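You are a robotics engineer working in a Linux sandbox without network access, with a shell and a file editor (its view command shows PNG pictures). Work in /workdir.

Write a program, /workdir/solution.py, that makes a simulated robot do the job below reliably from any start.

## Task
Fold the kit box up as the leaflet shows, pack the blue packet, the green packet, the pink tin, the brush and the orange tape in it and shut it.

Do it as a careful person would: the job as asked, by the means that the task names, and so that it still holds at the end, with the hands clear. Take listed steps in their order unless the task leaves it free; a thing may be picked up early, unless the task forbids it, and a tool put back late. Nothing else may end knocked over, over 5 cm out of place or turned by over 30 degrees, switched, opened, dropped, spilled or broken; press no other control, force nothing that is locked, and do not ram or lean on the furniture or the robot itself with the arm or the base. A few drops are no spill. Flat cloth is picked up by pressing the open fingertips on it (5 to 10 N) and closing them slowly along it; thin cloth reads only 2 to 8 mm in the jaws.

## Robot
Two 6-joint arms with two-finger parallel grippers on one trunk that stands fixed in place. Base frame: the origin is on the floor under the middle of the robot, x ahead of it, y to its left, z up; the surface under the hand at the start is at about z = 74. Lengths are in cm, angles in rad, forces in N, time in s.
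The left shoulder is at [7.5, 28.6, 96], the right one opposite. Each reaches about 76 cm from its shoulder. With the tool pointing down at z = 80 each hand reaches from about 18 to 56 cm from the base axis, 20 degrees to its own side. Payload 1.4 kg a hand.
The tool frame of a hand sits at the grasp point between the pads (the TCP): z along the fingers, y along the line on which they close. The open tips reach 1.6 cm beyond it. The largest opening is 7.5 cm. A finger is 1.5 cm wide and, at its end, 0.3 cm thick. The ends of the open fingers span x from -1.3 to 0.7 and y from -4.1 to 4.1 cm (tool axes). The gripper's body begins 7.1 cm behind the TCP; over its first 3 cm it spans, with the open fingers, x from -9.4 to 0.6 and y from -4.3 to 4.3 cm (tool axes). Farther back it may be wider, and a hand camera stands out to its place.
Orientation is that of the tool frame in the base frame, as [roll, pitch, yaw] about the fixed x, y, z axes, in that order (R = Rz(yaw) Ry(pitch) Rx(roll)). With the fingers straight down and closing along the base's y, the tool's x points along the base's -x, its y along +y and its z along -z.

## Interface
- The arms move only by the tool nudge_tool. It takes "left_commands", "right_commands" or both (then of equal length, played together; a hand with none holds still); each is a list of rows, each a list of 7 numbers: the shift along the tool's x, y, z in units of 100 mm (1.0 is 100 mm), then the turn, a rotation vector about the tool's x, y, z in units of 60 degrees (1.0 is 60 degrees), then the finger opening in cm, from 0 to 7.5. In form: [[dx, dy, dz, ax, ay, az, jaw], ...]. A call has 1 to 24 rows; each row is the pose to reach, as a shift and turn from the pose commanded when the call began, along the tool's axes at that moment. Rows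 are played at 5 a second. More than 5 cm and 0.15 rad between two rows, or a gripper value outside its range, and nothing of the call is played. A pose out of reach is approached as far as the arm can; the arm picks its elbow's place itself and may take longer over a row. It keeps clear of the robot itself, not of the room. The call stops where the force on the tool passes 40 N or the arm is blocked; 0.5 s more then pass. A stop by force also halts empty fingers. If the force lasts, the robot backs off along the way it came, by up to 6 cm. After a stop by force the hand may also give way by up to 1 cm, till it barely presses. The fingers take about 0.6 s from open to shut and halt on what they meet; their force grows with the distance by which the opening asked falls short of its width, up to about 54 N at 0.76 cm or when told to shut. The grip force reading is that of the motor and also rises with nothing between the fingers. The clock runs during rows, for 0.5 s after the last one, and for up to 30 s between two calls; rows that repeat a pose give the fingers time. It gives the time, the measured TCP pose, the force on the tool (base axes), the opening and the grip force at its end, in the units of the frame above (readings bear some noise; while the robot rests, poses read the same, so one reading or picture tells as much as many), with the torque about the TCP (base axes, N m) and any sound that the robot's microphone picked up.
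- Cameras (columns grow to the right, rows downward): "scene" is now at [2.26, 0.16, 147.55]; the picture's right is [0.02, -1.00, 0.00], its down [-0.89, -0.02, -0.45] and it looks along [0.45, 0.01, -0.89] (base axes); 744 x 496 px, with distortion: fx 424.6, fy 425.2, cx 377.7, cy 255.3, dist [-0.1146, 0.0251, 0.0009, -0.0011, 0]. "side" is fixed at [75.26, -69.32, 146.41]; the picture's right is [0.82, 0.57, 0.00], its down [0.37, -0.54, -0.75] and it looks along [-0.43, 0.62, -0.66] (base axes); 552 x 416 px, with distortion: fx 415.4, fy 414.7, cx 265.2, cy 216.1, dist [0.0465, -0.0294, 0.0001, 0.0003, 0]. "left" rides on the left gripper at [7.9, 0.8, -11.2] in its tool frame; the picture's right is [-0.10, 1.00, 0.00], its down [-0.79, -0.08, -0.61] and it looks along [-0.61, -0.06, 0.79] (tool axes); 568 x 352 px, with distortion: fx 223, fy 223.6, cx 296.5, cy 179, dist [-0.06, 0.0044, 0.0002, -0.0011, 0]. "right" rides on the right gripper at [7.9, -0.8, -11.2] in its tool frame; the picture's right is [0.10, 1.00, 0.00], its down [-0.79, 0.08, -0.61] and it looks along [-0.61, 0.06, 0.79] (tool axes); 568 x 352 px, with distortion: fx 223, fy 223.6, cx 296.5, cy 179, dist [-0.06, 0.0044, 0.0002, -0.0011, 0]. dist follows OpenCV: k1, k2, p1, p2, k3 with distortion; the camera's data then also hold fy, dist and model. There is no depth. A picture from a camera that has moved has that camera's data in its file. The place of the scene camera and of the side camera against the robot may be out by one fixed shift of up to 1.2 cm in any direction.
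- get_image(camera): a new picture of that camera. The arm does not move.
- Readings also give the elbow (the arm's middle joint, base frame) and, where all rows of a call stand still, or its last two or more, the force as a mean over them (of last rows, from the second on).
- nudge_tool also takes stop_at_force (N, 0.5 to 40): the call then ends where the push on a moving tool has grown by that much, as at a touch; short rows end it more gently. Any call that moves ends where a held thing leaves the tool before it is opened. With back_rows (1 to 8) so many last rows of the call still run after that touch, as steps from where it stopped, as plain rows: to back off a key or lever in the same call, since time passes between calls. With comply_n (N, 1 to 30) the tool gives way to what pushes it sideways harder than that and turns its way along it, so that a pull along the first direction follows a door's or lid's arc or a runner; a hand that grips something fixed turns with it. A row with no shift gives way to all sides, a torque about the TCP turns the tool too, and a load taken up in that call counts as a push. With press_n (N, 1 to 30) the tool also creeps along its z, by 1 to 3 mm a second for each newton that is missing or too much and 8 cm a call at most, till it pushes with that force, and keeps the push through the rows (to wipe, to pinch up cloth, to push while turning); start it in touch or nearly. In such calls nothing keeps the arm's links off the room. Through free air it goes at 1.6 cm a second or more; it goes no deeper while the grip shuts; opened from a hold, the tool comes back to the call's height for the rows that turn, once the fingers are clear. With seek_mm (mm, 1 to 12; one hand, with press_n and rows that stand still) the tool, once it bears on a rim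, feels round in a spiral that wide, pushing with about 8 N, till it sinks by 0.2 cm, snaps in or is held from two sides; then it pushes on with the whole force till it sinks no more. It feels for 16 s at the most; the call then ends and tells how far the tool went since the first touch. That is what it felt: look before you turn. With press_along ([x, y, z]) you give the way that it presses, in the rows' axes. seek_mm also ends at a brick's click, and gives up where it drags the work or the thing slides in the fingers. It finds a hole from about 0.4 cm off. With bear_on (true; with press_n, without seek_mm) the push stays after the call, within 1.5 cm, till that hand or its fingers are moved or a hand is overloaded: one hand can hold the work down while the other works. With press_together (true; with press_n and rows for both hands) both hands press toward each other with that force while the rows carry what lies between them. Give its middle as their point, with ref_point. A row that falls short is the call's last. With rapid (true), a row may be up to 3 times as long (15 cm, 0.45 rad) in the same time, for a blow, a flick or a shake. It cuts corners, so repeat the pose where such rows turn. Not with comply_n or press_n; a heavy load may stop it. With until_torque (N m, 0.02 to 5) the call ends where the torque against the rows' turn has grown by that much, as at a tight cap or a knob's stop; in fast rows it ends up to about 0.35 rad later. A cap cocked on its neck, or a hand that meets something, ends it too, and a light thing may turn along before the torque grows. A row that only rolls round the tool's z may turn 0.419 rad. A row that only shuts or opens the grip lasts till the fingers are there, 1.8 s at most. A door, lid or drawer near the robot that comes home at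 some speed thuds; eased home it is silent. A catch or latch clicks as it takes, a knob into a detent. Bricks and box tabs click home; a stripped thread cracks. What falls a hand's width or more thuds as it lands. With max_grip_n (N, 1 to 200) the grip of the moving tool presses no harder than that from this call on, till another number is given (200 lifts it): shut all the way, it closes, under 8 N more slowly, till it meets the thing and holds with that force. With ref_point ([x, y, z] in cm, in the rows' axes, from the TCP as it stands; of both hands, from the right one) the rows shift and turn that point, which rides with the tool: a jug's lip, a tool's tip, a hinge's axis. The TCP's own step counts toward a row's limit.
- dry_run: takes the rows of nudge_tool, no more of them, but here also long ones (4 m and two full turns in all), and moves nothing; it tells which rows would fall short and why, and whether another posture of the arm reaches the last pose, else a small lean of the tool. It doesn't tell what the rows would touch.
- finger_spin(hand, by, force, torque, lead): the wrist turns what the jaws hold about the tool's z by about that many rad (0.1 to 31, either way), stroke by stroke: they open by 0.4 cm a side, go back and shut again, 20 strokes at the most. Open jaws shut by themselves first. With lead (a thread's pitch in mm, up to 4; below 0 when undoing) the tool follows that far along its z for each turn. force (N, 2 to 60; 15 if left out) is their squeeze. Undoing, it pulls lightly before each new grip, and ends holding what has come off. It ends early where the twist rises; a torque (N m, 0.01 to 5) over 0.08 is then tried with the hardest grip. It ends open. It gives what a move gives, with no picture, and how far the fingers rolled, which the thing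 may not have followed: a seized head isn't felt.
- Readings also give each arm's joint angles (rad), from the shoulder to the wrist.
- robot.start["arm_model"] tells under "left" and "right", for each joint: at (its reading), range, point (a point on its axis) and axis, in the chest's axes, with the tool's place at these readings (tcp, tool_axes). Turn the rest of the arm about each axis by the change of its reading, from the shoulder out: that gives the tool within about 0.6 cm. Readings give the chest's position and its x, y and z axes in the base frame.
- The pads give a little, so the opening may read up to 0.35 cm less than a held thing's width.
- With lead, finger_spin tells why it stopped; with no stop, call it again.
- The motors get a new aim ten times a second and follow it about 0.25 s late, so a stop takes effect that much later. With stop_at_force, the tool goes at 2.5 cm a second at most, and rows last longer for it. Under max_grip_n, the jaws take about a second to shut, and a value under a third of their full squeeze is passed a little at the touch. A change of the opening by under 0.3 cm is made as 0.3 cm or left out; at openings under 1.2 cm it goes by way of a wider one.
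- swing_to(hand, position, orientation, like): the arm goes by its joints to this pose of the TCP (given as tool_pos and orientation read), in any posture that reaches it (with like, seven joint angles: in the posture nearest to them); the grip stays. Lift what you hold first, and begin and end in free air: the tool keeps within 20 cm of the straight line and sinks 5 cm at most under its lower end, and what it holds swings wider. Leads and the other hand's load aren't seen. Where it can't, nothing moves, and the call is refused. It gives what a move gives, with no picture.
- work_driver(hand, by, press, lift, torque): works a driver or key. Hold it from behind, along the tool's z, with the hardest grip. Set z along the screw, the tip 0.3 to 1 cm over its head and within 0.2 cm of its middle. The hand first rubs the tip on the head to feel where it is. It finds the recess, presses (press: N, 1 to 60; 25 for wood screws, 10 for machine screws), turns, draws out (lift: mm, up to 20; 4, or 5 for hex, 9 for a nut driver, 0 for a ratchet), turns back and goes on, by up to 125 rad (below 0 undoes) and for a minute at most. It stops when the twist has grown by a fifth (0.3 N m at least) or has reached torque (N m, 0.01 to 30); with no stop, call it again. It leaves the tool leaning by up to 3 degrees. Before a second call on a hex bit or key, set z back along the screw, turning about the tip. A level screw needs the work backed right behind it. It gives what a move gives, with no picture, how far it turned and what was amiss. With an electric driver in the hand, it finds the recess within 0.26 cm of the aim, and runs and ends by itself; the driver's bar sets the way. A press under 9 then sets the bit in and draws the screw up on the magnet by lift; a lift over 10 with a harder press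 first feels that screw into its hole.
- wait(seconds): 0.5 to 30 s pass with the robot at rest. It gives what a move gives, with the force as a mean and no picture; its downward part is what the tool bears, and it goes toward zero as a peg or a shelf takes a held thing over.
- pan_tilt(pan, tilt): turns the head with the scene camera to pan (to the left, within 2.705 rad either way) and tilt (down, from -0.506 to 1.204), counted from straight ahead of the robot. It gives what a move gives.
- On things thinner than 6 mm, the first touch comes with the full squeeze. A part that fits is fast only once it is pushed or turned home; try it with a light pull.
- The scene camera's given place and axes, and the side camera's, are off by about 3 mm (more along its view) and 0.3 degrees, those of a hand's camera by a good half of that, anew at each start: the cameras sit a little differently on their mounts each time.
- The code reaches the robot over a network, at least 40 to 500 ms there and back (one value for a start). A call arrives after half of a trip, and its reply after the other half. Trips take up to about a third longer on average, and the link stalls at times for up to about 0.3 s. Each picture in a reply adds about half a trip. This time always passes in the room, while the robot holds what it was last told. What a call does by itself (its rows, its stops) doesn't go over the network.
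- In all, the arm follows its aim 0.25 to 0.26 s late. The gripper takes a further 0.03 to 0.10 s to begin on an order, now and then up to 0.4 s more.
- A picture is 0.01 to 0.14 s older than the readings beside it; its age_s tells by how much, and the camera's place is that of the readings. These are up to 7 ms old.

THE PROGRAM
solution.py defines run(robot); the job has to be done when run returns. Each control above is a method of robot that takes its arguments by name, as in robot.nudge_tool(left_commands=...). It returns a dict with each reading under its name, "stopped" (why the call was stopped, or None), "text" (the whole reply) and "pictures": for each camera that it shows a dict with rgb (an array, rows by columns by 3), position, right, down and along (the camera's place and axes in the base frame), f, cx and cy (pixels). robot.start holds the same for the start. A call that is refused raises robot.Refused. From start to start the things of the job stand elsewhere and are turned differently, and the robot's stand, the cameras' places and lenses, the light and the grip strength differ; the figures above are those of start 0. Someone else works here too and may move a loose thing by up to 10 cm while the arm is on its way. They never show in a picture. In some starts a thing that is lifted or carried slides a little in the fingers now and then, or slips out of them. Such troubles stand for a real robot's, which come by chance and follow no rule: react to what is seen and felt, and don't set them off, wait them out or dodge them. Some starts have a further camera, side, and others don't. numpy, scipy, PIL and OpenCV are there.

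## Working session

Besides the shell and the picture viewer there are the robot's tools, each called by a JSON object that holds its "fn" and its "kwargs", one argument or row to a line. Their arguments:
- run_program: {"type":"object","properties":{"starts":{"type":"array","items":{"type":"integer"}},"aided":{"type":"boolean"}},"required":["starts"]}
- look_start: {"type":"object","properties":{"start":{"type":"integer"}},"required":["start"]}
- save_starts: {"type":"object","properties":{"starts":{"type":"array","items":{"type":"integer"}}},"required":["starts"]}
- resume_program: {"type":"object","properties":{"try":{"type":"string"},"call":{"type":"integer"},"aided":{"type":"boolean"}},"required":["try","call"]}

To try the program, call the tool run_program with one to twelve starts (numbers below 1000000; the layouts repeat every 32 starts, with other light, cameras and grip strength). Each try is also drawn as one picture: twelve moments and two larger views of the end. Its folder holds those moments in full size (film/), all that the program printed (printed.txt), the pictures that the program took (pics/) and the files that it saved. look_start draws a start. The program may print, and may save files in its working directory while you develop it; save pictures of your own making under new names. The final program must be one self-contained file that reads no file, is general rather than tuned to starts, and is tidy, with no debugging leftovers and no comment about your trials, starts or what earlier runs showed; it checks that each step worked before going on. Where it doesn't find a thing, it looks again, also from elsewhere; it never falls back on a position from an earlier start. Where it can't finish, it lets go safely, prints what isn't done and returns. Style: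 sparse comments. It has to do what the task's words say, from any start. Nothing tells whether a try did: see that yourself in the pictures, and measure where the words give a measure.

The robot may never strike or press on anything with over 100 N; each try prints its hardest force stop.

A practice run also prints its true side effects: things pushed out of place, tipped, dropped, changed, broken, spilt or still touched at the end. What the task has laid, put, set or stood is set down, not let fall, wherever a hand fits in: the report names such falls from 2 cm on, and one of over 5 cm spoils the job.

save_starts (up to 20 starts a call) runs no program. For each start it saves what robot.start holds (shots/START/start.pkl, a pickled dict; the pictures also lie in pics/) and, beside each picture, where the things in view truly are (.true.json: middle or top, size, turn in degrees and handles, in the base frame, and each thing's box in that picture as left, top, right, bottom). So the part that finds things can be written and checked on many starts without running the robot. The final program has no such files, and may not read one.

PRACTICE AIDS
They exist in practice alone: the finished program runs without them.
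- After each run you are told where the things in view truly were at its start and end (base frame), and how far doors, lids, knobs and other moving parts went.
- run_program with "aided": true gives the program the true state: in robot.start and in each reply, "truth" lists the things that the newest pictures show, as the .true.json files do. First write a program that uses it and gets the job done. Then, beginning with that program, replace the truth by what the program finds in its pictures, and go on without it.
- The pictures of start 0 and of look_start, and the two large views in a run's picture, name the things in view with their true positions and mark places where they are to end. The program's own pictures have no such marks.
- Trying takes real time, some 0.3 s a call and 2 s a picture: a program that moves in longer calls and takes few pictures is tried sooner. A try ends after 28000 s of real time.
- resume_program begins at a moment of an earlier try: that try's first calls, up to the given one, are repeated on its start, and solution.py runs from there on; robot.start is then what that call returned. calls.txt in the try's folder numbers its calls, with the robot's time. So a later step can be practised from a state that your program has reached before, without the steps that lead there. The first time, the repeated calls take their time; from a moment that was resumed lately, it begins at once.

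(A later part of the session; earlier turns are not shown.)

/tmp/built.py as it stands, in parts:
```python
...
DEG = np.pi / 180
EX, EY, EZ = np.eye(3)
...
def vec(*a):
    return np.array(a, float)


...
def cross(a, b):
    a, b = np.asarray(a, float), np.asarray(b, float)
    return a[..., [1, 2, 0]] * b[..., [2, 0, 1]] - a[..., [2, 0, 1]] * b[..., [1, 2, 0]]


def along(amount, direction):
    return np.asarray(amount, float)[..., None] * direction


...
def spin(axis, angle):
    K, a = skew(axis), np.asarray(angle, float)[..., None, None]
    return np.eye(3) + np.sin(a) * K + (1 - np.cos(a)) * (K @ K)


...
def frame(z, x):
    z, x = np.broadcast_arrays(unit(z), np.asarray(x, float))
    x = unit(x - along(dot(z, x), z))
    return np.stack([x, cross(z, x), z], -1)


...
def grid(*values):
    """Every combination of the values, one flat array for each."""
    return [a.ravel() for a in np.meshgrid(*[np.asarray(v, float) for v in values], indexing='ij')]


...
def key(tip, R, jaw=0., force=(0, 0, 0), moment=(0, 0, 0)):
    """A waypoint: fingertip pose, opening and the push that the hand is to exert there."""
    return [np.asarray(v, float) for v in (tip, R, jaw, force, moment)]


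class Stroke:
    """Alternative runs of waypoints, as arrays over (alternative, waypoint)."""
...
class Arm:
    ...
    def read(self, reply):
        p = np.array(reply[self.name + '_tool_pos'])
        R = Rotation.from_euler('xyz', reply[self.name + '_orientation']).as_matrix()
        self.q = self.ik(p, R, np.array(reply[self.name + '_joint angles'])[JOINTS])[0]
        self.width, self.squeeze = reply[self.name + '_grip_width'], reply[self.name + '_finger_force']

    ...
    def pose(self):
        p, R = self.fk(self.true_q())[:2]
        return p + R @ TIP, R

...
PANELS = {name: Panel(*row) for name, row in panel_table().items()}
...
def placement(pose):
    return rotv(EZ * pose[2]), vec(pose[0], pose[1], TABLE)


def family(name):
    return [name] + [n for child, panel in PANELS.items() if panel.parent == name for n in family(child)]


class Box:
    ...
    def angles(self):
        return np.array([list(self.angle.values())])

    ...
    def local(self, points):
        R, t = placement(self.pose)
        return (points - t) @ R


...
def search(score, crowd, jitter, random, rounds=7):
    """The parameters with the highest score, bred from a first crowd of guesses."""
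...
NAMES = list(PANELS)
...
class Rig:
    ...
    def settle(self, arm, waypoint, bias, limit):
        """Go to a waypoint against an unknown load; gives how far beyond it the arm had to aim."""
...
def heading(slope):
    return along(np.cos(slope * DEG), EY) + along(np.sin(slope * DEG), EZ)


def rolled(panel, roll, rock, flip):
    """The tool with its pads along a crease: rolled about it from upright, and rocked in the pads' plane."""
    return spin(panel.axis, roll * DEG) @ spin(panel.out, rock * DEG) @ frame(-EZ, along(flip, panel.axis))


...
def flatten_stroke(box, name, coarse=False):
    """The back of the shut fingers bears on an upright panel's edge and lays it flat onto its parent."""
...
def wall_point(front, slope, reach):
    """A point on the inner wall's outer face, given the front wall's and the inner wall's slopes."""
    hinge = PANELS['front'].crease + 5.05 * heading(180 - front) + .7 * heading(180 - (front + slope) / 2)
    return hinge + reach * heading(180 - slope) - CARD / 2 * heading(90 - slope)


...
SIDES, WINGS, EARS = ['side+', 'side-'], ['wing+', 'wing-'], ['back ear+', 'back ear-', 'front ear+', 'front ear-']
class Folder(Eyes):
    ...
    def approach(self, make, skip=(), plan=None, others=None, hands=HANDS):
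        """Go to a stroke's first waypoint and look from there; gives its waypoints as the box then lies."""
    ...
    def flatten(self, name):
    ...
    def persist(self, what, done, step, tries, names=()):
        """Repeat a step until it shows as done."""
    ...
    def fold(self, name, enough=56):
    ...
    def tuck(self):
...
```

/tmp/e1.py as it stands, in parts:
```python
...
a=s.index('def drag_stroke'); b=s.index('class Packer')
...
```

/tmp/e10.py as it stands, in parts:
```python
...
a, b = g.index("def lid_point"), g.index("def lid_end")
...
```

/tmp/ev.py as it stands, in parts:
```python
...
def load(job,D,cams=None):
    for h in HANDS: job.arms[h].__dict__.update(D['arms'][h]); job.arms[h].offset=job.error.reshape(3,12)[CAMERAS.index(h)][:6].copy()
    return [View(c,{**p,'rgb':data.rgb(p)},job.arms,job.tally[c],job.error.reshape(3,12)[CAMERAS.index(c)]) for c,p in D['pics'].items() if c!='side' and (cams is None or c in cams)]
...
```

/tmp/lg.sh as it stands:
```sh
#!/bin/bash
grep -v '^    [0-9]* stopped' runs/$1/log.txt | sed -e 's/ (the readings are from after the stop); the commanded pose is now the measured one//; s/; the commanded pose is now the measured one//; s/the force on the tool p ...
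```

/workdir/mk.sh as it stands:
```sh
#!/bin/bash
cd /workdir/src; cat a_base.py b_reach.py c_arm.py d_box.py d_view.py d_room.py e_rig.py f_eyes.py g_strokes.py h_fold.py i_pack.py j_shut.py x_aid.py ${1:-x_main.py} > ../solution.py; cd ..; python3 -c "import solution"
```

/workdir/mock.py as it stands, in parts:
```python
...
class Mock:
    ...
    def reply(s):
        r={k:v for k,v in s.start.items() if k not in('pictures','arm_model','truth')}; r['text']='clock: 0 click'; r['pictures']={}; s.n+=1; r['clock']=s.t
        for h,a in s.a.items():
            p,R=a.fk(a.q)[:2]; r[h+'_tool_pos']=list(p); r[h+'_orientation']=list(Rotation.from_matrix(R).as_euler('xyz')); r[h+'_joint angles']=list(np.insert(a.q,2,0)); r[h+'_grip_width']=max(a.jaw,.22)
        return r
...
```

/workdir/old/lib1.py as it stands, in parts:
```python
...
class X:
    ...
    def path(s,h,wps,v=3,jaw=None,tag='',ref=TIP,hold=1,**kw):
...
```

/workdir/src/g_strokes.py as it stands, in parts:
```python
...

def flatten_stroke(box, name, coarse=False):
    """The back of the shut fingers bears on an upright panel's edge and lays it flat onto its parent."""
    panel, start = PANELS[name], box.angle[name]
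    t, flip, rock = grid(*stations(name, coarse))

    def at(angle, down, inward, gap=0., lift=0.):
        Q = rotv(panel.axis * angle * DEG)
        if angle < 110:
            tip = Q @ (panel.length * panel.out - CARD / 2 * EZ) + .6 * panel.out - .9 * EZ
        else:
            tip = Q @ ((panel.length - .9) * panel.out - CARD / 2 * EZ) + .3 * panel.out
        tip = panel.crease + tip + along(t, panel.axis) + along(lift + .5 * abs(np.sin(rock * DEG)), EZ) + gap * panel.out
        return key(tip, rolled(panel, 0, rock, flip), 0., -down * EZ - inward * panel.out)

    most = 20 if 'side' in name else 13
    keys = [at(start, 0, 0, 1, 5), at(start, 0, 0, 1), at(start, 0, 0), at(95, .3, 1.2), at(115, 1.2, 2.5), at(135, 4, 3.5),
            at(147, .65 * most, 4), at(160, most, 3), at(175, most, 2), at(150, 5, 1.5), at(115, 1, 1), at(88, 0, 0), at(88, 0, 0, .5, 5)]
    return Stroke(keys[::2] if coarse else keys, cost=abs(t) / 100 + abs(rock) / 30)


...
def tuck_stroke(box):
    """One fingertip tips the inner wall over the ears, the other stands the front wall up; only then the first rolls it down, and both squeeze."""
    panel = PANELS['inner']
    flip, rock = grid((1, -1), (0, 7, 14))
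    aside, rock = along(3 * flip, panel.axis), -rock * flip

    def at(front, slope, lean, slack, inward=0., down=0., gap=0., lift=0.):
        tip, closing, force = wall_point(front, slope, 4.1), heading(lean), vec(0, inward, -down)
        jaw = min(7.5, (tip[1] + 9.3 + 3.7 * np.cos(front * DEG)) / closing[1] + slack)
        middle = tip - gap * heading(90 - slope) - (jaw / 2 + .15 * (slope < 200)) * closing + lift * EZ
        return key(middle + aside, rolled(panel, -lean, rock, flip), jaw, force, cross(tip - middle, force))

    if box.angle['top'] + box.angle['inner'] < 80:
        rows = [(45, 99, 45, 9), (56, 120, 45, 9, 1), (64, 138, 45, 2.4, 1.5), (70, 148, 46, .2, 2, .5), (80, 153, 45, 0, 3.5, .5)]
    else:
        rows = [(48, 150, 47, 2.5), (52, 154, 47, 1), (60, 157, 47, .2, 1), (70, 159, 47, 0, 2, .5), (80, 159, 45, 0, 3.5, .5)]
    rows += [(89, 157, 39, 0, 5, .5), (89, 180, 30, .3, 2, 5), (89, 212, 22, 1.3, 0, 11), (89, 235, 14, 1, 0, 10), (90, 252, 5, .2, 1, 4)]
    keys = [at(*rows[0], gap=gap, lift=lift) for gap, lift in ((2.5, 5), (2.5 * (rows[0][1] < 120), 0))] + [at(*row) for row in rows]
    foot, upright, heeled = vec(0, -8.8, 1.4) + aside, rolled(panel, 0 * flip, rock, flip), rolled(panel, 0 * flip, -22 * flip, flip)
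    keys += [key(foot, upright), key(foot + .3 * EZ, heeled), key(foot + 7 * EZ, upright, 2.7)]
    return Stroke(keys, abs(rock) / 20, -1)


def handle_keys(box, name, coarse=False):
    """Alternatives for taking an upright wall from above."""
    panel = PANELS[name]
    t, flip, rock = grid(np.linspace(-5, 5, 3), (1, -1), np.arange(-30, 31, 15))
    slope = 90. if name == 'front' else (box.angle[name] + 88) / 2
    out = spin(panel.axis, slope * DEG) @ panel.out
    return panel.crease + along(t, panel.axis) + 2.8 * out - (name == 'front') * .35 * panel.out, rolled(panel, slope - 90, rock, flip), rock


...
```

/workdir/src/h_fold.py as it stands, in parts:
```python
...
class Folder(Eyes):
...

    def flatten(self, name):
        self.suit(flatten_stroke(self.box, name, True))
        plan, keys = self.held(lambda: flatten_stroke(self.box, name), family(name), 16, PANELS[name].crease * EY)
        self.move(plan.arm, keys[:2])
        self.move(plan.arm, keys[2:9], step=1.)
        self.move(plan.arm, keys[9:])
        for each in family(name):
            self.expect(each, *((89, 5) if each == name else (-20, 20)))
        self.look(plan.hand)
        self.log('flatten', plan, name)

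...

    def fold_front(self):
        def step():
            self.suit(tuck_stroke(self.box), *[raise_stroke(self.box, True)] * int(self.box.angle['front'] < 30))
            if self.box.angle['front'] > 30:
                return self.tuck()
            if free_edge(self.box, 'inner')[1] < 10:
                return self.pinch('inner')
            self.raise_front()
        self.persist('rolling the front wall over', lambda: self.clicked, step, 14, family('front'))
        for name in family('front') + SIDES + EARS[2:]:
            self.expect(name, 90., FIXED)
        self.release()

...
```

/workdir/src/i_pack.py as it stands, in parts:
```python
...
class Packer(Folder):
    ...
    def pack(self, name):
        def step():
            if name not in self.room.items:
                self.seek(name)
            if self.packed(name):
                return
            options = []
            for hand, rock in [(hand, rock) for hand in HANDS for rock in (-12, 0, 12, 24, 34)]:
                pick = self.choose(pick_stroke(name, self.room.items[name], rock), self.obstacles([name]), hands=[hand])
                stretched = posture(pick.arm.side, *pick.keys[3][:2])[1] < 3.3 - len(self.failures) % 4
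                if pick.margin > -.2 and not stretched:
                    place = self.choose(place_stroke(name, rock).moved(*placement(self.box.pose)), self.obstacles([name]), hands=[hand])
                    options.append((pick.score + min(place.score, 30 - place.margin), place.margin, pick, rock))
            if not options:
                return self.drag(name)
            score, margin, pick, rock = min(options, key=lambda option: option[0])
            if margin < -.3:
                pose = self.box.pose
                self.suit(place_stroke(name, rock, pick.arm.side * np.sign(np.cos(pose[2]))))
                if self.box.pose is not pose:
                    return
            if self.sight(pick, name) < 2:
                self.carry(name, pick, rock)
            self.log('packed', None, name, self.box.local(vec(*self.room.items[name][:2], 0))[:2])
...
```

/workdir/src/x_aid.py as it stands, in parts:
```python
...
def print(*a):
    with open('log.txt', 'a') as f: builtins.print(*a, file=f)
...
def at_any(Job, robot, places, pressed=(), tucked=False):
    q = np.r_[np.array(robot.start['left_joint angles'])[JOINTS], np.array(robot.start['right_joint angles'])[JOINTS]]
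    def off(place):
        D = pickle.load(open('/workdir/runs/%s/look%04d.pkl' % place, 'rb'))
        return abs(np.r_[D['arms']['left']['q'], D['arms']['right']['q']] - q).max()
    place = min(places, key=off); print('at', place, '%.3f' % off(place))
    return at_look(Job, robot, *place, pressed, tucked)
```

```bash
cd /workdir; python3 - <<'E'
import sys; sys.path.append('/tmp'); from sub import *
sub(G,'''def flatten_stroke(box, name, coarse=False):''','''def flatten_stroke(box, name, coarse=False, deep=1.15):''')
sub(G,'''+ .6 * panel.out - .9 * EZ''','''+ (.3 + deep / 3) * panel.out - deep * EZ''')
sub(G,'''Q @ ((panel.length - .9) * panel.out''','''Q @ ((panel.length - deep) * panel.out''')
sub(G,'''    most = 20 if 'side' in name else 13
''','''    most = min(25., (86 if 'side' in name else 46) / (panel.length - deep))
''')
sub(H,'''    def flatten(self, name):''','''    def flatten(self, name, deep):''')
sub(H,'''lambda: flatten_stroke(self.box, name), family''','''lambda: flatten_stroke(self.box, name, deep=deep), family''')
sub(H,'''        def step():
            self.fold(name)
            self.flatten(name)
            self.pressed.add(name)
        self.persist('creasing the ' + name, lambda: name in self.pressed and self.box.angle[name] > 82, step, 4, family(name))''','''        depths = [1.15, 1.3, 1.7, 1.15, 2., 1.5, 2.2]

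        def step():
            self.fold(name)
            self.flatten(name, depths.pop(0))
            self.pressed.add(name)
        self.persist('creasing the ' + name, lambda: name in self.pressed and self.box.angle[name] > 82, step, len(depths), family(name))''')
sub(G,'''    def at(front, slope, lean, slack, inward=0., down=0., gap=0., lift=0.):
        tip, closing, force = wall_point(front, slope, 4.1), heading(lean), vec(0, inward, -down)''','''    fresh = box.angle['top'] + box.angle['inner'] < 80

    def at(front, slope, lean, slack, inward=0., down=0., gap=0., lift=0.):
        tip, closing, force = wall_point(front, slope, 4.1 if fresh or slope > 220 else 3.1), heading(lean), vec(0, inward, -down)''')
sub(G,'''    if box.angle['top'] + box.angle['inner'] < 80:
        rows''','''    if fresh:
        rows''')
E
cat > /tmp/q2.py <<'E'


class Trial(Dev, Job):
    skip = True; steps = False
    def seat(self, *a):
        if self.skip:
            arm = a[0]; u = placement(self.box.pose)[0][:, 0]; tip = arm.pose()[0]
            for k in range(3):
                if arm.width > 1: self.move(arm, [key(tip, a[1], 0, up * EZ, moment * u) for moment, up in ((110, 3), (-90, -5), (0, 0))], step=.5, may_slip=4)
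            return
        return super().seat(*a)
    def move(self, arm, keys, **o):
        if not (self.steps and o.get('may_slip') == 3): return super().move(arm, keys, **o)
        for k in keys:
            super().move(arm, [k], **o); T = self.robot.angles(); p, R = arm.pose(); b = Box(self.box.pose)
            ends = [b.local(p + s * arm.width / 2 * R[:, 1])[1:] for s in (1, -1)]; ends.sort(key=lambda e: e[0])
            f, t, s = T['front'], T['front'] + T['top'], T['front'] + T['top'] + T['inner']
            hinge = (PANELS['front'].crease + 5.05 * heading(180 - f) + .7 * heading(180 - t))[1:]
            print('  f%.0f t%.0f slope %.0f w%.1f sq%.0f' % (f, T['top'], s, arm.width, arm.squeeze), ends[0], ends[1], 'along %.1f over %.1f' % ((ends[1] - hinge) @ heading(180 - s)[1:], (ends[1] - hinge) @ heading(270 - s)[1:]), 'ears %.0f %.0f' % (T['front ear+'], T['front ear-']))


def run(robot):
    job = at_any(Trial, robot, [('122_start53', 387), ('122_start55', 407), ('122_start40', 359), ('122_start45', 324), ('122_start34', 410)], SIDES)
    try:
        job.tuck(); job.steps = True; job.tuck(); job.steps = False; job.tuck(); job.skip = False; job.tuck()
    except Exception:
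        import traceback; print(traceback.format_exc()[-300:])
E
./mk.sh /tmp/q2.py
```

```text
(no output)
```

{"fn": "resume_program", "kwargs": {
  "try": "122_start53",
  "call": 387,
  "aided": true
}}

```text
start 53: the program ran to its end; ended at 939 s after 59 calls; force stops 0; side effects: wj kit lid is still touched; picture: runs/130_start53/film.png
truly, at the start (base frame, cm): kit box middle [39.3, 18.7, 74.1], turned 6.0 degrees; blue packet middle [32.4, -18.4, 74.9], turned 136.0 degrees; kit box inside top [39.2, 18.8, 74.3], turned 6.0 degrees; green packet middle [59.5, -16.2, 74.9], turned -135.0 degrees; pink tin middle [64.9, -0.4, 74.8], turned 26.0 degrees; brush middle [25.1, 59.7, 74.9], turned -101.0 degrees; orange tape middle [35.5, 64.0, 74.9], turned -97.0 degrees; kit box lid flap middle [35.7, 52.1, 74.1], turned to 0.0 degrees (shut 90.0, open 0.0); kit box left lid wing middle [25.2, 40.6, 74.1], turned to 0.0 degrees (shut 90.0, open 0.0); kit box lid middle [36.8, 41.5, 74.1], turned to 0.0 degrees (shut 90.0, open 0.0); clamp bar middle [50.0, -54.0, 74.5], turned 0.0 degrees; kit box left back ear middle [25.4, 28.9, 74.1], turned to 0.0 degrees (shut 90.0, open 0.0); kit box right lid wing middle [48.4, 43.0, 74.1], turned to 0.0 degrees (shut 90.0, open 0.0); kit box back wall middle [38.0, 30.3, 74.1], turned to -0.0 degrees (shut 90.0, open 0.0); purple swatch middle [41.0, -71.0, 74.4], turned -90.0 degrees; orange swatch middle [59.9, -62.0, 74.4], turned -90.0 degrees
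truly, at the end (base frame, cm): kit box middle [40.5, -4.6, 74.2], turned 5.0 degrees; blue packet middle [38.4, -28.6, 74.9], turned 91.0 degrees; kit box inside top [40.5, -4.4, 74.3], turned 5.0 degrees; green packet middle [62.6, -16.0, 74.9], turned -114.0 degrees; pink tin middle [64.9, -0.4, 74.8], turned 26.0 degrees; brush middle [25.1, 59.7, 74.9], turned -101.0 degrees; orange tape middle [35.5, 64.0, 74.9], turned -97.0 degrees; kit box left lid wing middle [27.0, 17.7, 74.2], turned to 0.4 degrees (shut 90.0, open 0.0); kit box wall top middle [41.2, -13.4, 79.3], turned to 82.8 degrees (shut 90.0, open 0.0); kit box lid middle [38.7, 18.3, 74.1], turned to 0.1 degrees (shut 90.0, open 0.0); kit box inner wall middle [41.2, -13.0, 76.8], turned to 96.3 degrees (shut 90.0, open 0.0); kit box front wall middle [41.3, -13.7, 76.7], turned to 89.5 degrees (shut 90.0, open 0.0); kit box left front ear middle [34.0, -14.0, 76.8], turned to 89.6 degrees (shut 90.0, open 0.0); kit box lid flap middle [37.8, 29.0, 74.2], turned to 0.3 degrees (shut 90.0, open 0.0); kit box back wall middle [39.6, 7.1, 74.1], turned to -0.1 degrees (shut 90.0, open 0.0); kit box right front ear middle [48.5, -12.8, 76.8], turned to 89.6 degrees (shut 90.0, open 0.0)
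truly, parts that move: kit box lid flap turns from 90 (shut) to 0 (open) degrees: 0 at the start, 0 to 0.3 on the way, 0.3 at the end; kit box left lid wing turns from 90 (shut) to 0 (open) degrees: 0 at the start, 0 to 0.4 on the way, 0.4 at the end; kit box lid turns from 90 (shut) to 0 (open) degrees: 0 at the start, 0 to 4.5 on the way, 0.1 at the end; kit box left back ear turns from 90 (shut) to 0 (open) degrees: 0 at the start, 0 to 84.1 on the way, 84.1 at the end; kit box right lid wing turns from 90 (shut) to 0 (open) degrees: 0 at the start, 0 to 0 on the way, 0 at the end; kit box back wall turns from 90 (shut) to 0 (open) degrees: -0 at the start, -0.3 to -0 on the way, -0.1 at the end; kit box inner wall turns from 90 (shut) to 0 (open) degrees: 50.8 at the start, 50.8 to 122.5 on the way, 96.3 at the end; kit box wall top turns from 90 (shut) to 0 (open) degrees: -0.3 at the start, -0.3 to 83.3 on the way, 82.8 at the end
```

```bash
cd /workdir; /tmp/lg.sh $(ls -t runs | head -1) | head -50
```

```text
at ('122_start53', 387) 0.004
393 tuck [-3.2 -8.9 0.8] 0.84 55.8 f91 t56.8 s179.3
398 851s tucked r m2.8 False | [40 -4 5.] fro 49/51 top 50/29 inn 98/98 s+ 87~86 fe+ 98/89 be+ 82~83 s- 89/86 fe- 89/88 be- 83/84
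 f51 t29 slope 149 w5.4 sq0 [-13.5 1.9] [-9.8 5.9] along 2.8 over -0.4 ears 89 88
 f51 t29 slope 150 w4.2 sq0 [-12.2 3.2] [-9.4 6.3] along 3.4 over -0.2 ears 89 88
 f62 t29 slope 160 w3.9 sq0 [-11.4 3.6] [-8.7 6.4] along 3.0 over 0.1 ears 89 88
 f72 t29 slope 170 w4.2 sq1 [-10.5 3.6] [-7.7 6.6] along 3.1 over 0.5 ears 89 88
 f82 t29 slope 181 w4.5 sq0 [-9.8 3.7] [-6.6 6.9] along 3.0 over 1.1 ears 89 89
 f90 t29 slope 189 w4.2 sq1 [-9 4.5] [-5.7 7.1] along 2.8 over 1.8 ears 91 91
 f76 t31 slope 183 w4.5 sq0 [-10 3.] [-6 5.1] along 4.2 over -0.3 ears 90 89
 f76 t31 slope 200 w4.9 sq2 [-10.6 2.1] [-6 3.9] along 4.5 over -0.3 ears 90 89
 f89 t45 slope 248 w4.3 sq0 [-11 -0.3] [-6.8 0.6] along 5.5 over -0.1 ears 90 90
 f89 t46 slope 250 w2.4 sq2 [-9.2 0.3] [-6.8 0.6] along 5.5 over 0.0 ears 90 90
 f91 t57 slope 270 w0.8 sq50 [-9.3 0.8] [-8.5 0.8] along 4.8 over 0.0 ears 90 90
413 tuck [-3.5 -8.9 0.8] 0.84 49.6 f91 t57.1 s179.3
418 884s tucked r m3.1 False | [40 -4 5.] 
424 tuck [-3.6 -8.9 0.9] 0.84 56.2 f90 t60.8 s179.6
429 904s tucked r m3.1 False | [40 -4 5.] top 53/33 inn 103/103
435 tuck [-3.6 -8.8 0.9] 0.84 56.4 f90 t60.6 s179.6
438 stroke 3 1.4 1.26 [-3.6 -8.6 1.5] 22.26 6.8 f90 t52.7 s173.6
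439 stroke 4 0 0.84 [-3.6 -8.7 1.4] 22.23 2.6 f91 t57.8 s179.3
440 stroke 24 0 0.84 [-3.8 -8.8 1.4] 22.35 22.8 f90 t59.3 s179.5
 441 heard: click, click
441 stroke 27 1.3 1.26 [-3.6 -8.8 1 ] 21.65 25.1 f90 t83.3 s179.2
446 938s tucked r m3.2 True | [40 -4 5.] fro 89/90 top 85/83 inn 175/179 s- 90/89
```

```bash
cd /workdir; python3 - <<'E'
import sys; sys.path.append('/tmp'); from sub import *
s=open(G).read()
a=s.index("    fresh = box.angle['top']"); b=s.index("    keys = [at(*rows[0], gap=gap")
s=s[:a]+'''    bent = min(105., box.angle['top'] + box.angle['inner'])

    def at(front, slope, lean, slack, inward=0., down=0., gap=0., lift=0.):
        tip, closing, force = wall_point(front, slope, 4.1 if bent < 80 or slope > 220 else 3.1), heading(lean), vec(0, inward, -down)
        jaw = min(7.5, (tip[1] + 9.3 + 3.7 * np.cos(front * DEG)) / closing[1] + slack)
        middle = tip - gap * heading(90 - slope) - (jaw / 2 + .15 * (slope < 205)) * closing + lift * EZ
        return key(middle + aside, rolled(panel, -lean, rock, flip), jaw, force, cross(tip - middle, force))

    if bent < 80:
        rows = [(45, 99, 45, 9), (56, 120, 45, 9, 1), (64, 138, 45, 2.4, 1.5), (70, 148, 46, .2, 2, .5), (80, 153, 45, 0, 3.5, .5),
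                (89, 157, 39, 0, 5, .5), (89, 180, 30, .3, 2, 5)]
    else:
        rows = [(48, 48 + bent, 47, 2.5), (52, 52 + bent, 47, 1), (60, 60 + bent, 46, .2, 1), (70, 70 + bent, 43, 0, 2, .5),
                (80, 80 + bent, 38, 0, 3.5, 1), (89, 89 + bent, 32, 0, 5, 2), (89, 200, 27, .3, 3.5, 7)]
    rows += [(89, 212, 22, 1.3, 0, 11), (89, 235, 14, 1, 0, 10), (90, 252, 5, .2, 1, 4)]
'''+s[b:]
open(G,'w').write(s)
E
./mk.sh /tmp/q2.py
```

```text
(no output)
```

{"fn": "resume_program", "kwargs": {
  "try": "122_start45",
  "call": 324,
  "aided": true
}}

```text
start 45: the program ran to its end; ended at 810 s after 62 calls; force stops 0; side effects: wj kit lid is still touched; picture: runs/131_start45/film.png
truly, at the start (base frame, cm): kit box middle [39.8, -2.5, 74.1], turned -17.0 degrees; blue packet middle [61.4, -26.0, 74.9], turned 58.0 degrees; kit box inside top [39.8, -2.3, 74.3], turned -17.0 degrees; green packet middle [34.3, -40.6, 74.9], turned -105.0 degrees; pink tin middle [43.5, -30.0, 74.8], turned 167.0 degrees; brush middle [37.7, 46.2, 74.9], turned 52.0 degrees; orange tape middle [55.7, 41.0, 74.9], turned 147.0 degrees; kit box lid flap middle [49.8, 29.7, 74.1], turned to 0.0 degrees (shut 90.0, open 0.0); kit box left lid wing middle [35.5, 23.2, 74.1], turned to 0.0 degrees (shut 90.0, open 0.0); kit box inner wall middle [34.6, -19.1, 74.1], turned to -0.0 degrees (shut 90.0, open 0.0); kit box wall top middle [35.4, -16.4, 74.1], turned to -0.0 degrees (shut 90.0, open 0.0); kit box lid middle [46.6, 19.4, 74.1], turned to 0.0 degrees (shut 90.0, open 0.0); kit box front wall middle [36.3, -13.7, 74.1], turned to -0.0 degrees (shut 90.0, open 0.0); clamp bar middle [55.0, -69.0, 74.5], turned 0.0 degrees; kit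 box left front ear middle [24.1, -9.9, 74.1], turned to -0.0 degrees (shut 90.0, open 0.0); kit box right front ear middle [48.4, -17.5, 74.1], turned to -0.0 degrees (shut 90.0, open 0.0)
truly, at the end (base frame, cm): kit box middle [39.3, -2.4, 74.2], turned 6.0 degrees; blue packet middle [61.4, -26.0, 74.9], turned 58.0 degrees; kit box inside top [39.3, -2.2, 74.3], turned 6.0 degrees; green packet middle [34.3, -40.6, 74.9], turned -105.0 degrees; pink tin middle [43.5, -30.0, 74.8], turned 167.0 degrees; brush middle [37.7, 46.2, 74.9], turned 52.0 degrees; orange tape middle [55.7, 41.0, 74.9], turned 147.0 degrees; kit box lid middle [37.0, 20.4, 74.1], turned to 0.1 degrees (shut 90.0, open 0.0); kit box wall top middle [40.2, -11.2, 79.3], turned to 80.3 degrees (shut 90.0, open 0.0); kit box right lid wing middle [48.6, 21.9, 74.2], turned to 0.4 degrees (shut 90.0, open 0.0); kit box inner wall middle [40.2, -10.8, 76.9], turned to 98.8 degrees (shut 90.0, open 0.0); kit box front wall middle [40.3, -11.5, 76.7], turned to 89.5 degrees (shut 90.0, open 0.0); kit box left front ear middle [33.0, -11.9, 76.8], turned to 89.6 degrees (shut 90.0, open 0.0); kit box lid flap middle [35.9, 31.1, 74.1], turned to 0.1 degrees (shut 90.0, open 0.0); kit box back wall middle [38.1, 9.3, 74.1], turned to -0.1 degrees (shut 90.0, open 0.0); kit box right front ear middle [47.5, -10.5, 76.8], turned to 89.6 degrees (shut 90.0, open 0.0)
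truly, parts that move: kit box lid flap turns from 90 (shut) to 0 (open) degrees: 0 at the start, 0 to 0.1 on the way, 0.1 at the end; kit box left lid wing turns from 90 (shut) to 0 (open) degrees: 0 at the start, 0 to 0 on the way, 0 at the end; kit box inner wall turns from 90 (shut) to 0 (open) degrees: -0 at the start, -0 to 122.8 on the way, 98.8 at the end; kit box wall top turns from 90 (shut) to 0 (open) degrees: -0 at the start, -0.2 to 80.7 on the way, 80.3 at the end; kit box lid turns from 90 (shut) to 0 (open) degrees: 0 at the start, 0 to 2.1 on the way, 0.1 at the end; kit box front wall turns from 90 (shut) to 0 (open) degrees: -0 at the start, -0 to 90.7 on the way, 89.5 at the end; kit box left front ear turns from 90 (shut) to 0 (open) degrees: -0 at the start, -0 to 93 on the way, 89.6 at the end; kit box right front ear turns from 90 (shut) to 0 (open) degrees: -0 at the start, -0 to 92.7 on the way, 89.6 at the end
```

```bash
cd /workdir; /tmp/lg.sh $(ls -t runs | head -1) | head -50
```

```text
at ('122_start45', 324) 0.005
330 tuck [-3.3 -7.9 2.7] 2.48 46.9 f89 t31.8 s146.2
336 717s tucked r m3.4 False | [39 -2 5.] fro 46/51 top 52/28 inn 101/98 s+ 83~86 fe+ 81/84 be+ 84~85 s- 84/83 fe- 88/88 be- 88~89
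 f51 t28 slope 149 w5.3 sq0 [-13.7 2.3] [-10.1 6.2] along 2.8 over 0.0 ears 84 88
 f52 t28 slope 152 w4.1 sq0 [-12.3 3.4] [-9.5 6.4] along 3.3 over 0.1 ears 84 88
 f61 t28 slope 160 w3.8 sq0 [-11.4 3.6] [-8.8 6.3] along 3.0 over 0.0 ears 85 88
 f69 t28 slope 169 w4.2 sq0 [-10.7 3.3] [-7.6 6.2] along 3.3 over -0.0 ears 86 88
 f83 t28 slope 183 w4.2 sq1 [-9.7 3 ] [-6.4 5.7] along 3.1 over -0.0 ears 88 88
 f91 t28 slope 191 w4.2 sq1 [-9.2 3 ] [-5.6 5.2] along 3.2 over 0.0 ears 92 93
 f86 t33 slope 204 w4.2 sq1 [-9.5 2.4] [-5.7 4.3] along 3.8 over 0.0 ears 89 89
 f89 t40 slope 237 w5.0 sq2 [-11.4 0.6] [-6.6 2.2] along 4.2 over -0.1 ears 90 90
 f89 t42 slope 242 w4.4 sq0 [-10.6 -0.1] [-6.3 0.9] along 5.4 over -0.1 ears 90 90
 f90 t45 slope 251 w2.5 sq1 [-9.3 0.4] [-6.8 0.7] along 5.4 over 0.1 ears 90 90
 f90 t58 slope 270 w0.9 sq60 [-9.2 1.2] [-8.3 1.2] along 4.4 over 0.2 ears 90 90
353 tuck [-3.5 -8.8 1.2] 0.9 60.0 f90 t58.3 s179.4
358 754s tucked r m3.3 False | [39 -2 6.] top 53/31 inn 104/102
364 tuck [-3.6 -8.8 1.1] 0.84 41.7 f90 t58.1 s179.4
369 774s tucked r m3.3 False | [39 -2 6.] 
375 tuck [-3.7 -8.8 1 ] 0.82 60.0 f90 t58.1 s179.4
378 stroke 3 1.4 1.26 [-3.7 -8.7 1.6] 22.05 6.3 f90 t54.1 s173.8
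379 stroke 4 0 0.84 [-3.7 -8.8 1.6] 22.07 7.6 f90 t58.3 s179.3
380 stroke 24 0 0.84 [-3.8 -8.9 1.4] 22.16 22.9 f90 t59.6 s179.5
 381 heard: click, click
381 stroke 27 1.3 1.24 [-3.7 -8.9 1 ] 21.52 26.5 f90 t80.6 s179.1
386 809s tucked r m3.2 True | [39 -2 6.] fro 89/90 top 86/80 inn 176/179 s+ 88~86 fe+ 95/90 s- 90/89
```

```bash
cd /workdir; cat > /tmp/t4.py <<'E'
import pickle,glob,sys,re
for run in sys.argv[1:]:
    log=open(f'runs/{run}/log.txt').read(); n0=int(re.search(r'checkpoint front call (\d+)',log)[1])
    ev={int(m[1]):m[2] for m in re.finditer(r'^(\d+) \d+s (\w+)',log,re.M)}
    out=[];last=None
    for f in sorted(glob.glob(f'runs/{run}/look*.pkl')):
        n=int(f[-8:-4])
        if n<n0-8: continue
        D=pickle.load(open(f,'rb')); T=D['T']
        if D['fresh'].get('kit box wall top',0)<n-3: continue
        t=T['kit box wall top']['now']
        if last is None or abs(t-last)>.7: out.append('%d%s:%.1f'%(n,ev.get(n,'')[:5],t)); last=t
    print(run,' '.join(out))
E
python3 /tmp/t4.py 122_start41 122_start63 122_start39 122_start46 122_start34 122_start49 109_start53 109_start62
```

```text
122_start41 418tucke:79.3 661lifte:77.9 674over:76.4
122_start63 440tucke:83.6 689over:81.3
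122_start39 364tucke:82.0 377slide:80.7 677lifte:79.4 690over:77.7
122_start46 425tucke:80.4 438slide:78.7 814slide:76.9 831slide:75.3 886over:73.9
122_start34 447tucke:81.7 461slide:80.0 741over:77.7
122_start49 463tucke:84.8 714:84.1 733over:82.4 783shut:81.4
109_start53 470tucke:85.8 511slide:83.8 974over:82.1
109_start62 375tucke:87.1 415slide:85.1 516slide:83.1 644over:81.6
```

```bash
cd /workdir; python3 - <<'E'
import sys; sys.path.append('/tmp'); from sub import *
sub(G,'''def handle_keys(box, name, coarse=False):''','''def home_stroke(press=26):
    """The shut fingertips, their edge across the front wall's top, push its tabs fully home."""
    t, flip, turn, lean, rock = grid((-4, 0, 4), (1, -1), (-35, 0, 35), np.arange(-24, 25, 8), (-6, 0, 6))
    R = spin(EY, lean * DEG) @ spin(EX, rock * DEG) @ spin(EZ, turn * DEG) @ frame(-EZ, along(flip, EY))
    tip = vec(0, -8.65, 5.3) + along(t, EX)
    keys = [key(tip + 5 * EZ, R), key(tip + EZ, R), key(tip, R, 0, -5 * EZ), key(tip, R, 0, -press * EZ), key(tip, R), key(tip + 5 * EZ, R)]
    return Stroke(keys, abs(t) / 8 + abs(turn) / 50 + abs(lean) / 20 + abs(rock) / 6, -1)


def handle_keys(box, name):''')
sub(H,'''    def fold_front(self):''','''    def press_home(self):
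        plan, keys = self.approach(home_stroke, NAMES)
        self.move(plan.arm, keys[:2])
        self.settle(plan.arm, keys[1], np.zeros(3), vec(.8, .8, .5))
        self.move(plan.arm, keys[2:4], step=1., hold=5)
        self.log('stroke', None, self.box.local(plan.arm.pose()[0]), plan.margin, plan.keys[0][1][:, 2], self.robot.reply[plan.hand + '_contact_force'][2])
        self.move(plan.arm, keys[4:])
        self.log('stroke', None)

    def fold_front(self):''')
E
cat > /tmp/q4.py <<'E'


class Trial(Dev, Job):
    pass


def run(robot):
    job = at_any(Trial, robot, [('122_start53', 387), ('122_start45', 324)], SIDES)
    try:
        job.fold_front(); job.press_home(); job.press_home()
    except Exception:
        import traceback; print(traceback.format_exc()[-300:])
E
./mk.sh /tmp/q4.py
```

```text
(no output)
```

{"fn": "resume_program", "kwargs": {
  "try": "122_start45",
  "call": 324,
  "aided": true
}}

```text
start 45: the program ran to its end; ended at 770 s after 38 calls; force stops 0; side effects: none; picture: runs/132_start45/film.png
truly, at the start (base frame, cm): kit box middle [39.8, -2.5, 74.1], turned -17.0 degrees; blue packet middle [61.4, -26.0, 74.9], turned 58.0 degrees; kit box inside top [39.8, -2.3, 74.3], turned -17.0 degrees; green packet middle [34.3, -40.6, 74.9], turned -105.0 degrees; pink tin middle [43.5, -30.0, 74.8], turned 167.0 degrees; brush middle [37.7, 46.2, 74.9], turned 52.0 degrees; orange tape middle [55.7, 41.0, 74.9], turned 147.0 degrees; kit box lid flap middle [49.8, 29.7, 74.1], turned to 0.0 degrees (shut 90.0, open 0.0); kit box left lid wing middle [35.5, 23.2, 74.1], turned to 0.0 degrees (shut 90.0, open 0.0); kit box inner wall middle [34.6, -19.1, 74.1], turned to -0.0 degrees (shut 90.0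, open 0.0); kit box wall top middle [35.4, -16.4, 74.1], turned to -0.0 degrees (shut 90.0, open 0.0); kit box lid middle [46.6, 19.4, 74.1], turned to 0.0 degrees (shut 90.0, open 0.0); kit box front wall middle [36.3, -13.7, 74.1], turned to -0.0 degrees (shut 90.0, open 0.0); clamp bar middle [55.0, -69.0, 74.5], turned 0.0 degrees; kit box left front ear middle [24.1, -9.9, 74.1], turned to -0.0 degrees (shut 90.0, open 0.0); kit box right front ear middle [48.4, -17.5, 74.1], turned to -0.0 degrees (shut 90.0, open 0.0)
truly, at the end (base frame, cm): kit box middle [39.3, -2.4, 74.2], turned 6.0 degrees; blue packet middle [61.4, -26.0, 74.9], turned 58.0 degrees; kit box inside top [39.2, -2.2, 74.3], turned 6.0 degrees; green packet middle [34.3, -40.6, 74.9], turned -105.0 degrees; pink tin middle [43.5, -30.0, 74.8], turned 167.0 degrees; brush middle [37.7, 46.2, 74.9], turned 52.0 degrees; orange tape middle [55.7, 41.0, 74.9], turned 147.0 degrees; kit box wall top middle [40.1, -11.2, 79.3], turned to 86.3 degrees (shut 90.0, open 0.0); kit box inner wall middle [40.1, -10.8, 76.8], turned to 92.8 degrees (shut 90.0, open 0.0); kit box front wall middle [40.2, -11.6, 76.7], turned to 89.4 degrees (shut 90.0, open 0.0); kit box left front ear middle [32.9, -11.9, 76.7], turned to 89.6 degrees (shut 90.0, open 0.0); kit box right front ear middle [47.4, -10.5, 76.7], turned to 89.6 degrees (shut 90.0, open 0.0); kit box left side middle [29.1, -3.4, 76.7], turned to 89.1 degrees (shut 90.0, open 0.0); kit box right side middle [49.4, -1.4, 76.7], turned to 89.1 degrees (shut 90.0, open 0.0); kit box left back ear middle [31.1, 5.7, 76.7], turned to 88.8 degrees (shut 90.0, open 0.0); kit box right back ear middle [45.7, 7.4, 76.7], turned to 84.5 degrees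 (shut 90.0, open 0.0)
truly, parts that move: kit box lid flap turns from 90 (shut) to 0 (open) degrees: 0 at the start, 0 to 0.1 on the way, 0.1 at the end; kit box left lid wing turns from 90 (shut) to 0 (open) degrees: 0 at the start, 0 to 0 on the way, 0 at the end; kit box inner wall turns from 90 (shut) to 0 (open) degrees: -0 at the start, -0 to 122.8 on the way, 92.8 at the end; kit box wall top turns from 90 (shut) to 0 (open) degrees: -0 at the start, -0.2 to 87.4 on the way, 86.3 at the end; kit box lid turns from 90 (shut) to 0 (open) degrees: 0 at the start, 0 to 1.3 on the way, 0 at the end; kit box front wall turns from 90 (shut) to 0 (open) degrees: -0 at the start, -0 to 90.8 on the way, 89.4 at the end; kit box left front ear turns from 90 (shut) to 0 (open) degrees: -0 at the start, -0 to 92.8 on the way, 89.6 at the end; kit box right front ear turns from 90 (shut) to 0 (open) degrees: -0 at the start, -0 to 92.1 on the way, 89.6 at the end
```

```bash
cd /workdir; /tmp/lg.sh $(ls -t runs | head -1) | head -50
```

```text
at ('122_start45', 324) 0.005
330 tuck [-3.3 -7.9 2.6] 2.52 43.5 f89 t32.2 s146.4
331 rock 0.8 f91 t56.5 s179.3
336 stroke 3 1.4 1.42 [-3.9 -8.5 2 ] 22.14 4.5 f90 t48.5 s170.0
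337 stroke 4 0 0.8 [-3.9 -8.7 1.9] 22.16 3.4 f91 t56.8 s179.3
338 stroke 24 0 0.8 [-3.9 -8.8 1.8] 22.17 25.6 f90 t58.2 s179.4
339 stroke 27 1.3 1.34 [-3.9 -8.6 1.2] 21.53 25.9 f90 t70.0 s174.0
340 stroke 24 0.5 0.88 [-3.7 -8.8 1.3] 21.31 23.5 f90 t70.8 s180.1
 341 heard: click, click
341 stroke 27 1.3 1.28 [-3.8 -8.8 1.2] 21.52 25.5 f90 t80.4 s179.1
346 736s tucked r m3.4 True | [39 -2 5.] fro 89/90 top 85/80 inn 175/179 s+ 88~86 fe+ 86/90 be+ 84~85 s- 90/89 fe- 87/90 be- 88~89
354 stroke [-0.2 -8.7 5.2] 3.7 [0 0 -1.] 27.1 f90 t82.4 s179.1
355 stroke f90 t83.1 s179.1
361 stroke [-0.2 -8.7 5.1] 3.7 [0 0 -1.] 26.5 f90 t87.4 s180.2
362 stroke f89 t86.3 s179.1
```

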